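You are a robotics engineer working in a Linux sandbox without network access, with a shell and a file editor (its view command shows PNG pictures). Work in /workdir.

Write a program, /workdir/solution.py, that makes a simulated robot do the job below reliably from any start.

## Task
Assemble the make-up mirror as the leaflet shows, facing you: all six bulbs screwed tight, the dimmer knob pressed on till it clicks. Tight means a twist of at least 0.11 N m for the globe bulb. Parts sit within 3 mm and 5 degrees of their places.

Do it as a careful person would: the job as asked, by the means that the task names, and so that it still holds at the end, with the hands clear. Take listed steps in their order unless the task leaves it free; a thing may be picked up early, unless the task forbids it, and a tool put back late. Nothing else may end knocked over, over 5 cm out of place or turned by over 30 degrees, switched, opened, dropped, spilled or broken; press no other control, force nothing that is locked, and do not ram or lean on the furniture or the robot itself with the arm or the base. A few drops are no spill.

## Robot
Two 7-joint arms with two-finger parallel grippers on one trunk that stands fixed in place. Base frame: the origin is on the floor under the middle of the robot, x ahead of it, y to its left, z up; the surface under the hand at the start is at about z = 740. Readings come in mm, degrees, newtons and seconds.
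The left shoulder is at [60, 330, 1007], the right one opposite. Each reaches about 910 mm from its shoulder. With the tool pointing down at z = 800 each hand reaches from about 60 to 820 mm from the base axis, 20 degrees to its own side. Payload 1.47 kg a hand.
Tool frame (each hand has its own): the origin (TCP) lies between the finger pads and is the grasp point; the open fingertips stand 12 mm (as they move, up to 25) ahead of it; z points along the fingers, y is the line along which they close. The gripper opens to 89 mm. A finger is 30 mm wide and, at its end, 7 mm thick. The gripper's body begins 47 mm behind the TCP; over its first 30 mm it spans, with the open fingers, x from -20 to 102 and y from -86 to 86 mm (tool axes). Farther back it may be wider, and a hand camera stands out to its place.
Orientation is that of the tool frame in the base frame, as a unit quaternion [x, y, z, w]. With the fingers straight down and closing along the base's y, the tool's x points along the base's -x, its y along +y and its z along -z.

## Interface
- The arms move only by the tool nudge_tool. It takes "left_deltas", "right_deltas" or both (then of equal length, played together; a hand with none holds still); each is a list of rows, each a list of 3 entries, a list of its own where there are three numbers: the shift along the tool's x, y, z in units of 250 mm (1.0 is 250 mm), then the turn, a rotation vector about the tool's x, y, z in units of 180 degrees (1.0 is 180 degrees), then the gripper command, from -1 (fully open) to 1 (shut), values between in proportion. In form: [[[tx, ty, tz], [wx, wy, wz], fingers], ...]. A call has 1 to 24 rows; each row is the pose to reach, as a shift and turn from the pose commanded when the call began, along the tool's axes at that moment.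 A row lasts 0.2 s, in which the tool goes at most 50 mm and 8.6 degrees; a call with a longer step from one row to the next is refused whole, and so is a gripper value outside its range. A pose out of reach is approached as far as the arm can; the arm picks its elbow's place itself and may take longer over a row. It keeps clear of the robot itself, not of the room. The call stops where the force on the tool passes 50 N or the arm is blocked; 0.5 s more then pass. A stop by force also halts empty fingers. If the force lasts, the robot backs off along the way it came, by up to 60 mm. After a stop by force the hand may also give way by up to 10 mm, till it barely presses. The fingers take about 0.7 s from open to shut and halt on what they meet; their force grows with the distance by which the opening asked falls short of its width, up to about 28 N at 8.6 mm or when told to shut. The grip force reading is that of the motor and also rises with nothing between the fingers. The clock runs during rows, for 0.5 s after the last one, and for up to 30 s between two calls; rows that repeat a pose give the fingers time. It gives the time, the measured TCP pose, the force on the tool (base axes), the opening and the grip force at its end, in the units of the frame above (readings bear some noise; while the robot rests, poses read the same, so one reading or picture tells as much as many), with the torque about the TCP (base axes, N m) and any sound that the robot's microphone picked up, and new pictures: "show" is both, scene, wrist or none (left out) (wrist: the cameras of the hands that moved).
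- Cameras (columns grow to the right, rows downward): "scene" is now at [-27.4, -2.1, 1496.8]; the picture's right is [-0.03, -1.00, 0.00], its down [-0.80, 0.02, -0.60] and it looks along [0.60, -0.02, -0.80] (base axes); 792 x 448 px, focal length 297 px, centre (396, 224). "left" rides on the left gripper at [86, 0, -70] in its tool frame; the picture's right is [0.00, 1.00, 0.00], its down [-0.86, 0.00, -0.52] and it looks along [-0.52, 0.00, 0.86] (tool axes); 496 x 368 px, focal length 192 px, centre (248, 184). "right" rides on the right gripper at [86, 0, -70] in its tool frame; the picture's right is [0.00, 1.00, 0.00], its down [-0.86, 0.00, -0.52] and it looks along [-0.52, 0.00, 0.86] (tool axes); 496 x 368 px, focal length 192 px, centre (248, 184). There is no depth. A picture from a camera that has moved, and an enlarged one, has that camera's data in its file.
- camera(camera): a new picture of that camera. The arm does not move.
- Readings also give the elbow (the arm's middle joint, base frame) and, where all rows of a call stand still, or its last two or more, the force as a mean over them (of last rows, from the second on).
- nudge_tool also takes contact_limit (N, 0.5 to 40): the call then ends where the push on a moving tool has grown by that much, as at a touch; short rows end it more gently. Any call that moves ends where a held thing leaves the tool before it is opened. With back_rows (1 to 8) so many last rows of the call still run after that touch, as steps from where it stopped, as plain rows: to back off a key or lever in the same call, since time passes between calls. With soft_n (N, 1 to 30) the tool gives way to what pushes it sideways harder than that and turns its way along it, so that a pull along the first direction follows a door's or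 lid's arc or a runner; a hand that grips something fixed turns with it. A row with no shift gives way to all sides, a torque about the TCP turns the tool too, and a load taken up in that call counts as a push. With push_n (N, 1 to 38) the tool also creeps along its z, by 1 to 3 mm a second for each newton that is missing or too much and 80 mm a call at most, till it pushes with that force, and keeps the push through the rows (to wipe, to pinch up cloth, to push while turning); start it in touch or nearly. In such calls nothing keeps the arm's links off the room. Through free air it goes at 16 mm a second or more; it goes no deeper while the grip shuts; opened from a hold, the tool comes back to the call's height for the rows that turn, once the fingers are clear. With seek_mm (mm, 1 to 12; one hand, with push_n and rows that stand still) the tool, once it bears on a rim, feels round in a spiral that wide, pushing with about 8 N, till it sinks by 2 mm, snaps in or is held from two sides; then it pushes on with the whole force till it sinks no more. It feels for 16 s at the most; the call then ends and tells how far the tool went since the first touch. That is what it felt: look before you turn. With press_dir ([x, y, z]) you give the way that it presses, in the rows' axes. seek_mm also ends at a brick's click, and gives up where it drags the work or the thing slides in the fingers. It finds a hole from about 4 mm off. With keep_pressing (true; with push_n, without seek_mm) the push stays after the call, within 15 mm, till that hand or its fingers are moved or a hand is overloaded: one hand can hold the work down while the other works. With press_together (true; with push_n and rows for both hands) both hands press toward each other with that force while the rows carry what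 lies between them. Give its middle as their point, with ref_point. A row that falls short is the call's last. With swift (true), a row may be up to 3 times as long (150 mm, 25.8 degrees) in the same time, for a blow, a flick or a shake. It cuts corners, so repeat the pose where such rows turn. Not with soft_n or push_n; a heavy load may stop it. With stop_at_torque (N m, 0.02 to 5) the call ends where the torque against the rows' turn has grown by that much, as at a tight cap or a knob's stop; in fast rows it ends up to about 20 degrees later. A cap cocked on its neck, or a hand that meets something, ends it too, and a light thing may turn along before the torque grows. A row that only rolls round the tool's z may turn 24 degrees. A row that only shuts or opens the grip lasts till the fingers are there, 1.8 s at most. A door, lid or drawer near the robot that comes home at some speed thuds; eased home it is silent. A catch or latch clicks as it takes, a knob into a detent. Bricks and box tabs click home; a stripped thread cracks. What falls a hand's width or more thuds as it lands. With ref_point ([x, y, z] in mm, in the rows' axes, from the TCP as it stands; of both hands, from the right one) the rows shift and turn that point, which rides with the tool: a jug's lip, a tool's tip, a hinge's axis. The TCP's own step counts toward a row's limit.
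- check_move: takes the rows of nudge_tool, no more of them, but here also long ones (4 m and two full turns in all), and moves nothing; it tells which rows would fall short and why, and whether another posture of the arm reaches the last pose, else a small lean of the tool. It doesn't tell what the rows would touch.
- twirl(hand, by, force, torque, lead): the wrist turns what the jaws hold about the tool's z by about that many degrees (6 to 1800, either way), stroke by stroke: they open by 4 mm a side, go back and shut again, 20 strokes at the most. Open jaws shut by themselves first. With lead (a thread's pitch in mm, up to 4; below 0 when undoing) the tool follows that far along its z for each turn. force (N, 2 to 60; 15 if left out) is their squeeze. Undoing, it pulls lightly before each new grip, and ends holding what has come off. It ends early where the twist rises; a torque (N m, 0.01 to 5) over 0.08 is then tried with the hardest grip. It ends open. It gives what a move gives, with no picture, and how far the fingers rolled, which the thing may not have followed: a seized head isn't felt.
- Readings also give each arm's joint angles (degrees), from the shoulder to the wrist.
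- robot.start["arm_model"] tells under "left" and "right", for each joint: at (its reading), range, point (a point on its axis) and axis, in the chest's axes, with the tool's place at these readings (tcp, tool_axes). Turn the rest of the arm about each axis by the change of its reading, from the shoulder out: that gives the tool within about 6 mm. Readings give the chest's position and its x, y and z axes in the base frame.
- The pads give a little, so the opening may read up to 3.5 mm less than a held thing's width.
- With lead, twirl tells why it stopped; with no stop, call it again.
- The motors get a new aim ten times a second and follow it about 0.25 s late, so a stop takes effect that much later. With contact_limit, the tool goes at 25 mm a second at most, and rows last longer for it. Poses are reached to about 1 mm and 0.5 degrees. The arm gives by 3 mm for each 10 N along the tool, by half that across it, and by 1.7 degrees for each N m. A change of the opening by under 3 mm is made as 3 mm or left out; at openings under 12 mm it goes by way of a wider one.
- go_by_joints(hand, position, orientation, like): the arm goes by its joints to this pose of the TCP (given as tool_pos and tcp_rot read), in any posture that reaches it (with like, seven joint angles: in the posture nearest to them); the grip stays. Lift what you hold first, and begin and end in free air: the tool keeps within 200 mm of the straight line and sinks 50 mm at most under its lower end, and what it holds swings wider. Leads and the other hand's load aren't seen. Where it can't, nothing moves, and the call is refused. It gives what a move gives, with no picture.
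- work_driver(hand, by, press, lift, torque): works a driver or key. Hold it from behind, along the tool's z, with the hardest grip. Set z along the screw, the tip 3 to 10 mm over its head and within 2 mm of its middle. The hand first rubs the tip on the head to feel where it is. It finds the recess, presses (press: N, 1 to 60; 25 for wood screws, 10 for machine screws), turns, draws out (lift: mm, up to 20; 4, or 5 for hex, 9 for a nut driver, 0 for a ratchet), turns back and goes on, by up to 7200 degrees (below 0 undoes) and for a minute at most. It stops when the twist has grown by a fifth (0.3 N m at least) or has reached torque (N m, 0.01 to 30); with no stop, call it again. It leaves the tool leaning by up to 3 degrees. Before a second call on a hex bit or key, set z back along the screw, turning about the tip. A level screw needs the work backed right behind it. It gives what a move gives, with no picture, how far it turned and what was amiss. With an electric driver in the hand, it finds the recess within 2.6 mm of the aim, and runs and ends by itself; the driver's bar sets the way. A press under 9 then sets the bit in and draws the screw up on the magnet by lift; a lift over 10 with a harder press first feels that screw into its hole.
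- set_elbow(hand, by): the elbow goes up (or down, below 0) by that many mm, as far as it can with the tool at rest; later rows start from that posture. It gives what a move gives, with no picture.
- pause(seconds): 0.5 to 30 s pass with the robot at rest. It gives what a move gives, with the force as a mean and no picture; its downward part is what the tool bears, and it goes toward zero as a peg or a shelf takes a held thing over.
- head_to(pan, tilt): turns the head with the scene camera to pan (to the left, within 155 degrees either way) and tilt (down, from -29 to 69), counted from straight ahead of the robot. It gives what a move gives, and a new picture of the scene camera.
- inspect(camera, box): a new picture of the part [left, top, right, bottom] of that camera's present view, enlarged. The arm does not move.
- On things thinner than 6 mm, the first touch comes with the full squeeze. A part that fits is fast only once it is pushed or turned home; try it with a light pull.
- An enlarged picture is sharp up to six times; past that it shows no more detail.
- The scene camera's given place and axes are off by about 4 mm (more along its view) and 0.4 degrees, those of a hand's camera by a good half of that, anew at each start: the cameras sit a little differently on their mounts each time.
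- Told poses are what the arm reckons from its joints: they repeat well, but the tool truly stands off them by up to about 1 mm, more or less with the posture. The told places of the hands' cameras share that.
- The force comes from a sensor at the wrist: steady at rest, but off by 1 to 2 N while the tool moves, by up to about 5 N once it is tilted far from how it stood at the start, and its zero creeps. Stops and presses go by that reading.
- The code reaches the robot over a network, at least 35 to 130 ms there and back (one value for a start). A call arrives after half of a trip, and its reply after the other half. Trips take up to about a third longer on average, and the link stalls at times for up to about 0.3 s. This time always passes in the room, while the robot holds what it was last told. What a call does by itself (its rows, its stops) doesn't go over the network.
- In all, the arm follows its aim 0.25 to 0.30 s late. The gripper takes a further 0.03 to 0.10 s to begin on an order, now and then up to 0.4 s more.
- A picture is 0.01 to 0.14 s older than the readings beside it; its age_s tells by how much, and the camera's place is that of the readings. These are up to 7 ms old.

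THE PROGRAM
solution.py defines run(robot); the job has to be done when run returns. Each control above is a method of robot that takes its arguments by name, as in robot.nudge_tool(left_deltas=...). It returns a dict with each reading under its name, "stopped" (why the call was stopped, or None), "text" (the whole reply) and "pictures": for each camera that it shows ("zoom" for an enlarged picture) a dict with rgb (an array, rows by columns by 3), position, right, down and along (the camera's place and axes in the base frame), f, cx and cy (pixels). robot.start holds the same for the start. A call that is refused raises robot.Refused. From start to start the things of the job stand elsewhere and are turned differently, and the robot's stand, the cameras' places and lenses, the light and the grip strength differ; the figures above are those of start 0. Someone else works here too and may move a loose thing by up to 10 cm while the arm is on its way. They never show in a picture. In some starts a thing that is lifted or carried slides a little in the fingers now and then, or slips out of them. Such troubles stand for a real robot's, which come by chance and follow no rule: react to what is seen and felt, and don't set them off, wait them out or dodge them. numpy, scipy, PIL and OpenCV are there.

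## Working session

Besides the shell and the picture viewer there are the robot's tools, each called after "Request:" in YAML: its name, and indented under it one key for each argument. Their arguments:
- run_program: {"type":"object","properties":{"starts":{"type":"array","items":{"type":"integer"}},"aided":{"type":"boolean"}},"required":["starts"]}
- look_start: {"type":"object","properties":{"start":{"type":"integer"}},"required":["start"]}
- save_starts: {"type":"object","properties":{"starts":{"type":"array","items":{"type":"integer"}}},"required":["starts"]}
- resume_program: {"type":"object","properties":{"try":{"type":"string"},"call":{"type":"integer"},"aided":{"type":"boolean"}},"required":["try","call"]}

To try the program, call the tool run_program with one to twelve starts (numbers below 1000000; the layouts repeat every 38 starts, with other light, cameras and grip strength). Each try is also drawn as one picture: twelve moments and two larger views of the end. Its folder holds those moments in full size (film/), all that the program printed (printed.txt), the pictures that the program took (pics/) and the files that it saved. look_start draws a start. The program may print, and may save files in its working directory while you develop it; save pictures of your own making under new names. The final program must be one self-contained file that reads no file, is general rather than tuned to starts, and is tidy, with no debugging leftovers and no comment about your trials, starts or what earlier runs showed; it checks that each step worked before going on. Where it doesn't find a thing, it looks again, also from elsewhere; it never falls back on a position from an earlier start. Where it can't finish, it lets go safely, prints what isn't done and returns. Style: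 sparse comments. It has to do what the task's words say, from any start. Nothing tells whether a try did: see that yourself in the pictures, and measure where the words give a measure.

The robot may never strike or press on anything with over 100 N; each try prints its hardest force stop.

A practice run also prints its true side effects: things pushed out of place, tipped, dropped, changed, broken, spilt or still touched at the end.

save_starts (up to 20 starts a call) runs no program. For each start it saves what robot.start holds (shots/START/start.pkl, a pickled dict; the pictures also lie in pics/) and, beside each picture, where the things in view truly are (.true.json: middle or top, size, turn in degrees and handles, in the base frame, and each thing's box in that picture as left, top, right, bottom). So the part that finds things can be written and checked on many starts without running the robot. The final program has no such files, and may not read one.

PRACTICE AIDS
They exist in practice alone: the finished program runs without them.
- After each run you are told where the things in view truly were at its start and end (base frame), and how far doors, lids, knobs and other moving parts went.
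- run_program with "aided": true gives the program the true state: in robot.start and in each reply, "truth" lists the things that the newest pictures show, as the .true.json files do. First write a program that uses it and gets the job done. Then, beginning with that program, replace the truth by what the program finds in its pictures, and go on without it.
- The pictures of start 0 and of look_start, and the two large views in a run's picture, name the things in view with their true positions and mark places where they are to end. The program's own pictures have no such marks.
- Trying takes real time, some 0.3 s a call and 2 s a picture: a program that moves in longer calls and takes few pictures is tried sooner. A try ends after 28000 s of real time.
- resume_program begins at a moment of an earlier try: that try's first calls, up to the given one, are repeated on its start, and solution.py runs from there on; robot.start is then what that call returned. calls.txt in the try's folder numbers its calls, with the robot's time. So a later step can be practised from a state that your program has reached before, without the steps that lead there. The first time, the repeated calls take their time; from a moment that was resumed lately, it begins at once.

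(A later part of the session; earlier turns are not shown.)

```bash
cd /workdir && grep dish v/t43.txt | head -50; grep -c . v/t43.txt
```

```text
tart456 252 dish   0 0.82/0.95(0,1.5) 0.41/0.71(180,1.7) 0.17/0.40(90,17.0) 0.14/0.11(90,17.5) in 0.91 foot 0.30 0.4s
tart456 255 dish   0 0.94/0.88(0,2.1) 0.27/0.45(180,6.3) 0.24/0.36(90,16.5) 0.09/0.14(90,16.4) in 0.92 foot 0.28 0.8s
tart456 258 dish   0 0.92/0.85(0,1.8) 0.27/0.48(180,6.3) 0.17/0.40(90,16.1) 0.10/0.18(90,15.7) in 0.93 foot 0.31 0.7s
tart456 287 dish   0 0.75/0.94(0,0.7) 0.41/0.66(180,1.7) 0.17/0.44(90,18.0) 0.12/0.14(90,17.9) in 0.91 foot 0.31 0.3s
tart456 291 dish   0 0.77/0.88(0,1.3) 0.38/0.50(180,4.4) 0.29/0.45(90,15.4) 0.09/0.13(90,15.1) in 0.91 foot 0.22 0.8s
tart456 294 dish   0 0.77/0.86(0,0.7) 0.29/0.52(180,5.2) 0.22/0.43(90,16.4) 0.12/0.16(90,16.1) in 0.94 foot 0.28 0.6s
tart456 320 dish   0 0.76/0.85(0,0.9) 0.52/0.62(180,0.7) 0.25/0.41(90,17.4) 0.11/0.14(90,18.0) in 0.72 foot 0.16 0.4s
tart456 323 dish   0 0.85/0.88(0,1.0) 0.27/0.45(180,4.7) 0.22/0.40(90,17.5) 0.12/0.12(90,18.1) in 0.92 foot 0.25 0.7s
tart456 326 dish   0 0.83/0.86(0,1.0) 0.27/0.51(180,5.6) 0.19/0.43(90,16.2) 0.14/0.17(90,16.0) in 0.94 foot 0.29 0.6s
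tart456 353 dish   0 0.63/0.91(0,0.8) 0.46/0.64(180,1.2) 0.17/0.49(90,17.9) 0.16/0.13(90,17.9) in 0.83 foot 0.29 0.3s
tart456 356 dish   0 0.92/0.89(0,1.4) 0.35/0.45(180,4.1) 0.26/0.37(90,16.7) 0.12/0.17(90,16.7) in 0.93 foot 0.22 0.7s
tart456 359 dish   0 0.83/0.87(0,1.2) 0.40/0.54(180,1.9) 0.24/0.44(90,16.3) 0.14/0.18(90,15.9) in 0.95 foot 0.22 0.6s
tart380 127 dish   0 1.00/0.92(0,3.1) 0.22/0.46(180,2.5) 0.21/0.39(90,18.7) 0.09/0.12(90,18.7) in 0.86 foot 0.24 0.5s
tart382 104 dish   0 0.67/0.84(0,1.0) 0.14/0.46(180,1.7) 0.27/0.43(90,16.2) 0.09/0.11(90,16.3) in 0.83 foot 0.22 0.6s
tart384 101 dish   0 0.86/0.92(0,1.9) 0.33/0.42(180,2.2) 0.27/0.43(90,16.6) 0.09/0.10(90,17.2) in 0.82 foot 0.26 0.6s
tart385 102 dish   0 1.00/0.92(0,2.4) 0.28/0.42(180,1.3) 0.32/0.44(90,17.8) 0.11/0.13(90,18.2) in 0.85 foot 0.25 0.6s
tart385 123 dish   0 1.00/0.92(0,1.6) 0.28/0.42(180,2.2) 0.29/0.43(90,17.5) 0.05/0.08(90,18.6) in 0.83 foot 0.30 0.6s
tart388 100 dish   0 0.97/0.93(0,1.9) 0.31/0.41(180,1.8) 0.23/0.37(90,16.2) 0.12/0.12(90,16.4) in 0.81 foot 0.26 0.7s
tart389 102 dish   0 1.00/0.92(0,0.9) 0.36/0.44(180,1.6) 0.21/0.39(90,17.0) 0.09/0.12(90,17.1) in 0.86 foot 0.29 0.5s
tart392 137 dish   0 1.00/0.91(0,1.0) 0.28/0.41(180,2.0) 0.30/0.37(90,16.9) 0.11/0.11(90,17.4) in 0.78 foot 0.25 0.7s
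tart393 104 dish   0 0.97/0.94(0,0.7) 0.39/0.52(180,1.5) 0.09/0.42(90,17.2) 0.11/0.13(90,17.5) in 0.94 foot 0.28 0.5s
tart394 98 dish   0 0.86/0.92(0,1.7) 0.22/0.48(180,1.7) 0.18/0.42(90,18.0) 0.09/0.13(90,18.1) in 0.87 foot 0.20 0.5s
tart395 166 dish   0 0.78/0.92(0,0.8) 0.25/0.46(180,3.1) 0.36/0.47(90,16.4) 0.11/0.13(90,16.7) in 0.88 foot 0.24 0.5s
tart397 111 dish   0 0.78/0.91(0,0.5) 0.25/0.43(180,3.0) 0.21/0.43(90,17.1) 0.09/0.10(90,17.2) in 0.85 foot 0.22 0.5s
tart398 123 dish   0 0.89/0.91(0,0.9) 0.28/0.45(180,2.3) 0.27/0.44(90,16.3) 0.11/0.16(90,16.6) in 0.87 foot 0.21 0.7s
tart393 108 dish   0 0.92/0.94(0,0.5) 0.42/0.53(180,1.2) 0.23/0.43(90,17.1) 0.11/0.12(90,17.2) in 0.94 foot 0.28 0.5s
tart398 121 dish   0 0.89/0.91(0,0.9) 0.19/0.46(180,2.3) 0.18/0.42(90,16.7) 0.11/0.12(90,16.8) in 0.87 foot 0.23 0.6s
tart419 103 dish   0 0.92/0.93(0,2.3) 0.25/0.44(180,0.3) 0.20/0.40(90,18.2) 0.09/0.12(90,18.0) in 0.85 foot 0.23 0.5s
tart419 123 dish   0 1.00/0.93(0,2.7) 0.28/0.40(180,5.6) 0.34/0.43(90,18.0) 0.09/0.12(90,18.2) in 0.85 foot 0.28 0.5s
tart421 119 dish   0 1.00/0.93(0,1.2) 0.31/0.40(180,0.6) 0.20/0.37(90,17.3) 0.09/0.09(90,17.7) in 0.81 foot 0.27 0.8s
tart425 106 dish   0 0.94/0.93(0,1.7) 0.19/0.43(180,1.4) 0.32/0.40(90,16.0) 0.09/0.12(90,16.4) in 0.83 foot 0.26 0.6s
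tart428 105 dish   0 0.67/0.89(0,0.5) 0.19/0.47(180,2.5) 0.18/0.46(90,17.2) 0.16/0.16(90,17.4) in 0.87 foot 0.26 0.5s
tart429 147 dish   0 0.92/0.93(0,1.2) 0.25/0.46(180,2.5) 0.25/0.43(90,17.4) 0.05/0.09(90,18.2) in 0.86 foot 0.28 0.5s
tart434 108 dish   0 0.94/0.93(0,1.8) 0.25/0.46(180,3.2) 0.25/0.45(90,17.5) 0.12/0.14(90,17.8) in 0.87 foot 0.26 0.5s
tart437 109 dish   0 0.94/0.92(0,1.4) 0.25/0.40(180,3.2) 0.20/0.35(90,17.7) 0.07/0.07(90,18.5) in 0.80 foot 0.24 0.6s
tart438 101 dish   0 0.92/0.92(0,0.9) 0.19/0.44(180,1.2) 0.20/0.41(90,17.0) 0.11/0.13(90,17.0) in 0.85 foot 0.25 0.5s
tart439 145 dish   0 1.00/0.92(0,0.7) 0.25/0.36(180,1.7) 0.30/0.37(90,16.6) 0.11/0.08(90,17.0) in 0.82 foot 0.24 0.8s
90
```

```bash
cd /workdir && wc -l src/*.py
```

```text
   107 src/a_math.py
   420 src/b_arm.py
   280 src/c_picture.py
   154 src/d_parts.py
   231 src/e_find.py
   384 src/f_bench.py
   165 src/g_job.py
   191 src/h_foot.py
   184 src/i_frame.py
   198 src/j_bulbs.py
   117 src/k_run.py
  2431 total
```

```bash
cd /workdir && cat src/h_foot.py && cat dev/n1.py && cat dev/e24.py
```

```text
    # -- 1: the foot

    def foot_goal(self, ignored=()):
        """A clear place near the robot where the foot, with the frame in it, faces the robot."""
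        rest = self.spot('rest')
        poses = np.array([flat(rest[0] + x, self.table[1] + y, TABLE, -90)
                          for x in range(150, 330, 5) for y in range(-90, 91, 10)])
        frame = as_balls([(SEATS['frame'] @ S, half, r) for S, half, r in SHAPES['frame'][:1]])
        body, bulbs = np.vstack([as_balls(SHAPES['foot']), frame]), set(self.lying()) - set(ignored)
        gaps = self.room.hand_clearance(poses, body, ('foot', 'table', *self.fitted, *ignored))
        elbow_room = self.room.hand_clearance(poses, body, set(self.room.things) - bulbs)
        x, y = poses[:, 0, 3], poses[:, 1, 3]
        cost = (x / 8 + np.abs(y) / 60 + (y - self.table[1]) ** 2 / 2500
                + np.maximum(0, 13 - gaps) * 2 + np.maximum(0, 50 - elbow_room) / 8)
        return poses[np.argmin(cost)]

    def foot_path(self, A, B):
        """A cost and poses that carry the foot from A to B, as low as can be."""
        body, swing = as_balls(SHAPES['foot']), wrap(yaw_of(B) - yaw_of(A))
        middle = (A[:3, 3] + B[:3, 3]) / 2
        turning = sorted((middle + (x, y, 0) for x in range(-30, 91, 20) for y in range(-90, 91, 30)),
                         key=lambda p: norm(p - A[:3, 3]) + norm(p - B[:3, 3]))
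        for height in (9, 24, 80):
            up = shift(0, 0, height)
            for point in [None] + turning:
                turns = [] if point is None else [flat(*point, yaw_of(A) + swing * s) for s in (0, .5, 1)]
                path = [up @ T for T in (A, *turns, B)]
                gaps = self.room.hand_clearance(path[:1] + between(path, 15, 6), body, ('foot', 'table', *self.fitted))
                ramp = np.arange(len(gaps)) * 1.5 - .5
                if (gaps > np.minimum(7, np.minimum(gaps[0] + ramp, gaps[-1] + ramp[::-1]))).all():
                    return height / 4 + len(gaps) / 10, path + [B]
        return np.inf, [B]

    def foot_paths(self, A, goal):
        """(cost, path) for carrying the foot to its goal or a part of the way."""
        body, swing = as_balls(SHAPES['foot']), wrap(yaw_of(goal) - yaw_of(A))
        ends = [(0, goal)]
        for share in (.7, .5, .3, 0):
            stops = np.array([shift(x, y, 0) @ goal @ turn(Z, (share - 1) * swing)
                              for x in range(0, 91, 10) for y in range(-60, 61, 20)])
            stops = stops[self.room.hand_clearance(stops, body, ('foot', 'table', *self.fitted)) > 10]
            nearest = stops[np.argsort(norm(stops[:, :3, 3] - goal[:3, 3]))[:1]]
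            ends += [(15 + abs(swing) * (1 - share) / 8, B) for B in nearest
                     if abs(swing) * share > 15 or norm(B[:3, 3] - A[:3, 3]) > 30]
        return [(base + cost, path) for base, B in ends for cost, path in [self.foot_path(A, B)]]

    def take_foot(self, goal):
        """Grips the foot's block, across it or by its ends; gives the arm and the way to carry it."""
        A, tries = self.places['foot'], []
        paths = self.foot_paths(A, goal)
        for size, across, base in ((33.5, 0, 0), (65.5, 90, 6)):
            back = shift(0, 0, 12 - tip_depth(size))
            grasps = [(base + tilt / 15, leaning(SLOT - (15 - tilt / 9) * Z, tilt, across + toward, roll) @ back)
                      for tilt in (0, 12, 24, 36, 46) for toward in (0, 180)[:2 if tilt else 1] for roll in (0, 180)]
            tries += [(arm, size, [(c + cost + arm.strain(np.array(path) @ G).max(), G, path)
                                   for c, G in grasps for cost, path in paths]) for arm in self.arms]
        for arm, size, moves in sorted(tries, key=lambda t: min(cost + t[0].strain(A @ G) for cost, G, _ in t[2])):
            arm.other.park()
            try:
                return arm, moves[self.take(arm, 'foot', moves, size, fit_foot, 105)][2]
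            except Cramped:
                continue
        raise Cramped('the foot is out of reach')

    def look_at_foot(self, arm, local=(0, 0, 20)):
        point = apply(self.places['foot'], local)
        self.hover(arm, point, 230)
        picture = arm.camera.look(point, 140)
        T = match(picture, foot_outline, [self.places['foot'] @ turn(Z, a) for a in range(-6, 7, 2)], 12)[1]
        share, T = fit_foot(picture, T)
        if share < .5:
            raise Trouble('the foot is not where it was')
        self.note('foot', T)
        return T

    def turn_foot(self):
        self.stand = self.foot_goal(self.lying())
        self.stand_bulbs(lambda: self.in_the_way('foot'))
        goal = self.stand = self.foot_goal()
        for _ in range(5):
            A = self.places['foot']
            if abs(wrap(yaw_of(A) + 90)) < 2 and norm(A[:3, 3] - goal[:3, 3]) < 12:
                self.fitted.add('foot')
                return
            arm, path = self.take_foot(goal)
            arm.move(shift(0, 0, path[0][2, 3] - TABLE) @ arm.pose, step=6, settle=1)
            arm.move(*[T @ arm.grasp for T in path[1:-1]], step=15, swing=6, settle=1)
            arm.move(shift(0, 0, 8) @ path[-1] @ arm.grasp, step=20)
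            arm.move(path[-1] @ arm.grasp, step=2, settle=1)
            self.release(arm, arm.opening + 14)
            self.note('foot', path[-1])
            self.look_at_foot(arm)
        raise Trouble('the foot does not face the robot')

    # -- 2 and 3: the knob and the dish

    def fetch_round(self, name, size, refit, depths, rolls):
        """Brings the knob or the dish over its seat on the foot; gives the arm that holds it."""
        arm, seat = self.arm_for(name), SEATS[name]
        arm.other.park()
        self.look_round(arm, self.spot(name))
        share, T = refit(arm.camera.look(self.spot(name), size), self.places[name])
        if share < .45:
            raise Trouble(f'the {name} is not where it was')
        self.note(name, T)
        seats, tip = np.array([self.places['foot'] @ seat @ turn(Z, roll) for roll in rolls]), tip_depth(size)
        grasps = [(tilt / 6 - depth / 3, leaning(-depth * Z, tilt, toward, roll) @ shift(0, 0, -tip - tilt / 4))
                  for depth in depths for tilt in (0, 14, 28) for toward in np.arange(11.25, 360, 22.5)
                  for roll in ((0, 180) if tilt else (0,))]

        def costs(G):
            gaps = self.roomy(seats @ G, size + 11, skip=(name,))
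            return arm.strain(seats @ G) + np.where(gaps > .5, np.maximum(0, 5 - gaps), np.inf)

        grasps = [(c + costs(G).min(), G, None) for c, G in grasps]
        try:
            self.take(arm, name, grasps, size, refit, spare=2 + 2 * self.in_a_row)
        except Cramped:
            self.stand_bulbs(lambda: self.in_the_way(name))
            arm.other.park()
            self.take(arm, name, grasps, size, refit)
        self.lift(arm)
        self.check_hold(arm, size, refit)
        ways = [(c, [shift(0, 0, up) @ S @ arm.grasp for up in (75, 0)]) for c, S in zip(costs(arm.grasp), seats)]
        seat = seat @ turn(Z, rolls[arm.reach(ways)])
        picture = arm.camera.look(apply(self.places['foot'] @ seat, -15 * Z), 75)
        share, T = fit_foot(picture, self.places['foot'])
        if share < .3:
            raise Trouble('the foot is not where it was')
        self.note('foot', T)
        arm.move(shift(0, 0, 28) @ T @ seat @ arm.grasp, step=20, settle=1)
        self.check_hold(arm, size, refit)
        return arm, T @ seat

    def install_knob(self):
        arm, seat = self.fetch_round('knob', 26, fit_knob, (14.5, 12), (0,))
        for _ in range(3):
            arm.move(shift(0, 0, 17) @ seat @ arm.grasp, step=6, settle=1)
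            self.check_hold(arm, 26, fit_knob)
            if norm(rotvec(inv(seat) @ arm.load)) < 2.5:
                break
        if not arm.insert(seat, -Z, 10, step=1.5):
            raise Trouble('the knob does not find its shaft')
        arm.held = None
        self.fitted.add('knob')
        self.note('knob', seat)
        # Pressed straight down, the outstretched arm would drag the knob outward.
        inward = unit((arm.chain.points[1] - seat[:3, 3]) * (1, 1, 0))
        for push in (12, 17, 21):
            if not self.snaps:
                arm.press(unit(.2 * inward - Z), push, 8)
        share, T = fit_knob(arm.camera.look(seat[:3, 3], 41), seat)
        askew = wrap(yaw_of(T) - yaw_of(seat))
        if share > .6 and 2 < abs(askew) < 15:
            arm.move(turn(Z, -askew, seat[:3, 3]) @ arm.pose, swing=2, settle=1)
        arm.grip(37)
        arm.move(arm.pose @ shift(0, 0, -65), step=25)

    def press_knob(self):
        """Presses a knob that has not clicked yet with the shut fingers."""
        arm = self.arm_for('knob')
        arm.other.park()
        seat = self.look_at_foot(arm, SHAFT) @ SEATS['knob']
        share, T = fit_knob(arm.camera.look(seat[:3, 3], 35), shift(0, 0, 5) @ seat)
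        if share < .5 or norm((T - seat)[:2, 3]) > 4:
            self.fitted.remove('knob')
            raise Trouble('the knob is not on its shaft')
        top = apply(seat, 8 * Z)
        pokes = np.array([leaning(top, tilt, 0, roll) @ shift(0, 0, -tip_depth(0))
                          for tilt in (0, 12) for roll in range(0, 360, 30)])
        gaps = self.roomy(shift(0, 0, -8) @ pokes, 0, skip=('knob', 'foot'))
        ways = [(arm.strain(P) if gap > 3 else np.inf, [shift(0, 0, 60) @ P, P]) for P, gap in zip(pokes, gaps)]
        P = pokes[arm.reach(ways, width=0)]
        arm.move(shift(0, 0, 5) @ P, step=20, settle=1)
        arm.press(-Z, 36, 15)
        self.snaps += P[2, 3] - arm.pose[2, 3] > 7
        arm.move(shift(0, 0, 60) @ arm.pose, step=20)
        if not self.snaps:
            raise Trouble('the knob does not click')

    def install_dish(self):
        arm, seat = self.fetch_round('dish', 56, fit_dish, (16, 12), range(0, 360, 20))
        arm.move(shift(0, 0, 9) @ seat @ arm.grasp, step=10, settle=1)
        if not arm.insert(shift(0, 0, -4) @ seat, -Z, 6.8, step=1.5):
            raise Trouble('the dish does not go into its ring')
        self.release(arm, 67)
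        share, T = fit_dish(arm.camera.look(seat[:3, 3], 45), seat)
        if share < .45 or norm(T[:3, 3] - seat[:3, 3]) > 3 or angle(T[:3, 2], Z) > 4:
            raise Trouble('the dish does not sit in its ring')
        self.fitted.add('dish')
def turned(eye, profile, kind, n=36):
    """The outline of a convex turned thing, given by its corners (radius, height) from the top down."""
    out, corners = spokes(n), np.array([(0, profile[0][1]), *profile, (0, profile[-1][1])], float)
    points, along = corners[:, None, :1] * out + corners[:, None, 1:] * Z, np.cross(Z, out)
    normals = unit(np.cross(np.diff(points, axis=0), along))
    facing = ((eye - points[1:]) * normals).sum(-1) > 0
    rims = edge_rows(points[1:-1].reshape(-1, 3), np.tile(along, (len(profile), 1)), (normals[1:] + normals[:-1]).reshape(-1, 3), kind)
    sides = [line(points[i, k], points[i + 1, k], normals[i, k], kind, int(1 + norm(corners[i] - corners[i + 1]) / 3))
             for i, k in np.argwhere(facing != np.roll(facing, 1, 1))]
    return np.vstack([rims[(facing[1:] != facing[:-1]).ravel()], *sides])

PROFILES = {'knob': (GOLD, ((11.6, 0), (13, -2.2), (13, -18))), 'dish': (PINK, ((28, 0), (28, -17), (19, -26)))}

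def resting(name, lean):
    radius, height = ROUND[name][2:]
    return shift(0, 0, radius if lean == 90 else height / 2) @ turn(Y, lean) @ shift(0, 0, height / 2)

def resting_outline(name, lean):
    S, (kind, profile) = resting(name, lean), PROFILES[name]
    def outline(eye):
        rows = turned(apply(inv(S), eye), profile, kind)
        return np.hstack([apply(S, rows[:, :3]), rows[:, 3:6] @ S[:3, :3].T, rows[:, 6:9] @ S[:3, :3].T, rows[:, 9:]])
    return outline

def darkness(picture, T, points, across):
    """how much darker a thin line is than both its sides"""
    light = picture.at(picture.project(apply(T, points[:, None] + np.linspace(-1, 1, 9)[:, None] * across)))[..., 0].mean(0)
    return min(light[0], light[-1]) - light.min()

def attitudes(picture, name, point):
    radius = ROUND[name][2]; out = []
    cell = min(2, 3 / picture.scale(point))
    for lean, yaws in ((0, (0,)), (180, (0,)), (90, range(0, 360, 12))):
        outline = resting_outline(name, lean)
        score, L = match(picture, outline, spun(point, yaws), .8 * radius, cell)
        for L in (L, L @ turn(Z, 180))[:1 + (lean == 90)]:
            share, L = settle(picture, outline, L, 6)
            T = L @ resting(name, lean)
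            out.append((share, match(picture, outline, [L], 0, cell)[0], T))
    return out
RESTS = {n: (shift(0, 0, h), shift(0, 0, r) @ turn(Y, 90) @ shift(0, 0, h / 2), turn(Y, 180)) for n, (_, _, r, h) in ROUND.items()}
def tip(self, arm, name, toward, after):
    """toward: headings of the tool's lean; after: attitude to be reached"""
    radius, height = ROUND[name][2:]
    T, size = self.places[name], 2 * radius
    middle, back = apply(T, -min(9, height / 2) * Z), tip_depth(size)
    spots = np.array([self.table + (x, arm.sign * y, 0) for x in range(90, 400, 30) for y in range(210, 500, 30)])
    gaps = self.room.clearance(spots[:, None] + 10 * Z, 0, (name, 'table'))
    spot = spots[np.argmax(np.minimum(gaps, 110) - .05 * norm(spots - (450, 330 * arm.sign, TABLE)))]
    grasps = []
    for h in toward:
        R = turn(np.cross(-heading(h), Z), 85, middle) @ T
        low = apply(R, -height / 2 * Z)[2] - abs(R[2, 2]) * height / 2 - radius * np.sqrt(1 - R[2, 2] ** 2)
        ends = np.array([flat(*spot, yaw) @ shift(-middle[0], -middle[1], 2 - low) @ R for yaw in range(0, 360, 30)])
        for tilt, roll in ((25, 0), (33, 0), (40, 0), (45, 180), (52, 180), (60, 180)):
            for d in (8, 5, 3, 1, -1):
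                for s in (-6, -3, 0, 3, 6):
                    G = inv(T) @ leaning(middle, tilt, h, roll) @ shift(s, 0, d - back)
                    if self.room.hand_clearance([T @ G, ends[0] @ G], hand_balls(size + 11), set(self.room.things) - {'table'}).min() > .7:
                        grasps.append((-d + abs(s) / 6, G, None, ends))
    print('grasps', len(grasps))
    i = self.take(arm, name, [g[:3] for g in grasps], size, lambda picture, T: (1, T))
    self.lift(arm)
    arm.camera.look(arm.load[:3, 3], radius + 28)
    ends = grasps[i][3] @ arm.grasp
    gaps = self.roomy(ends, size + 11, (name, 'table'))
    P = ends[arm.reach([(arm.strain(P) + (max(0, 10 - gap) if gap > 2 else np.inf), [shift(0, 0, 60) @ P, P, P @ shift(0, 0, -65)]) for P, gap in zip(ends, gaps)])]
    arm.camera.look(arm.load[:3, 3], radius + 28)
    arm.move(shift(0, 0, 8) @ P, step=20)
    arm.move(shift(0, 0, -2) @ P, step=2, settle=1, contact_limit=2.5)
    self.release(arm, size + 11)
def run(robot):
    job = begin(robot); job.prepare(); job.turn_foot(); save(job, 'ready'); data = []
    try:
      for name in ('knob', 'dish'):
        arm = job.arm_for(name); arm.other.park(); radius, height = ROUND[name][2:]
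        job.look_round(arm, job.spot(name))
        def shots(tag, aways):
            for away in aways:
                T = job.places[name]; c = apply(T, -height / 2 * Z)
                job.hover(arm, c, away=away); arm.camera.look(c, 150); wide = job.calls; arm.camera.look(c, 2 * radius)
                t = [t for n, t in job.truths if name in t['name']][-1]
                if abs(t['tilt'] - angle(T[:3, 2], Z)) > 25: print('ATTITUDE OFF', t); 
                up = T[:3, 2] * (1, 1, 0); up = unit(up) * np.sin(np.radians(t['tilt'])) + Z * np.cos(np.radians(t['tilt']))
                T = pointing(np.array(t['centre']) + up * height / 2, up, np.array([.3, .5, .2])); job.note(name, T)
                data.append((name, tag, wide, job.calls, T, t, arm.side)); print('SHOT', name, tag, wide, job.calls, t, _f(up, 2))
            _pickle.dump(data, open('data.pkl', 'wb'))
        for stage in range(4):
            T = job.places[name]
            up = T[:3, 2]; h = np.degrees(np.arctan2(up[1], up[0]))
            if abs(up[2]) > .7: toward = range(0, 360, 30)
            else: toward = [h if stage < 2 else h + 180]
            try: tip(job, arm, name, toward, None)
            except Cramped:
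                job.stand_bulbs(lambda: job.in_the_way(name)); arm.other.park(); tip(job, arm, name, toward, None)
            shots(stage, (None, 90 * arm.sign, 180))
            arm.park(); job.scene.overview([job.table + (x, y, 0) for x in (-30, 680) for y in (-570, 570)]); print('OVERVIEW', job.calls)
    except Exception: print(_tb.format_exc()[-1500:]); _b.print('FAILED', _tb.format_exc()[-200:])
```

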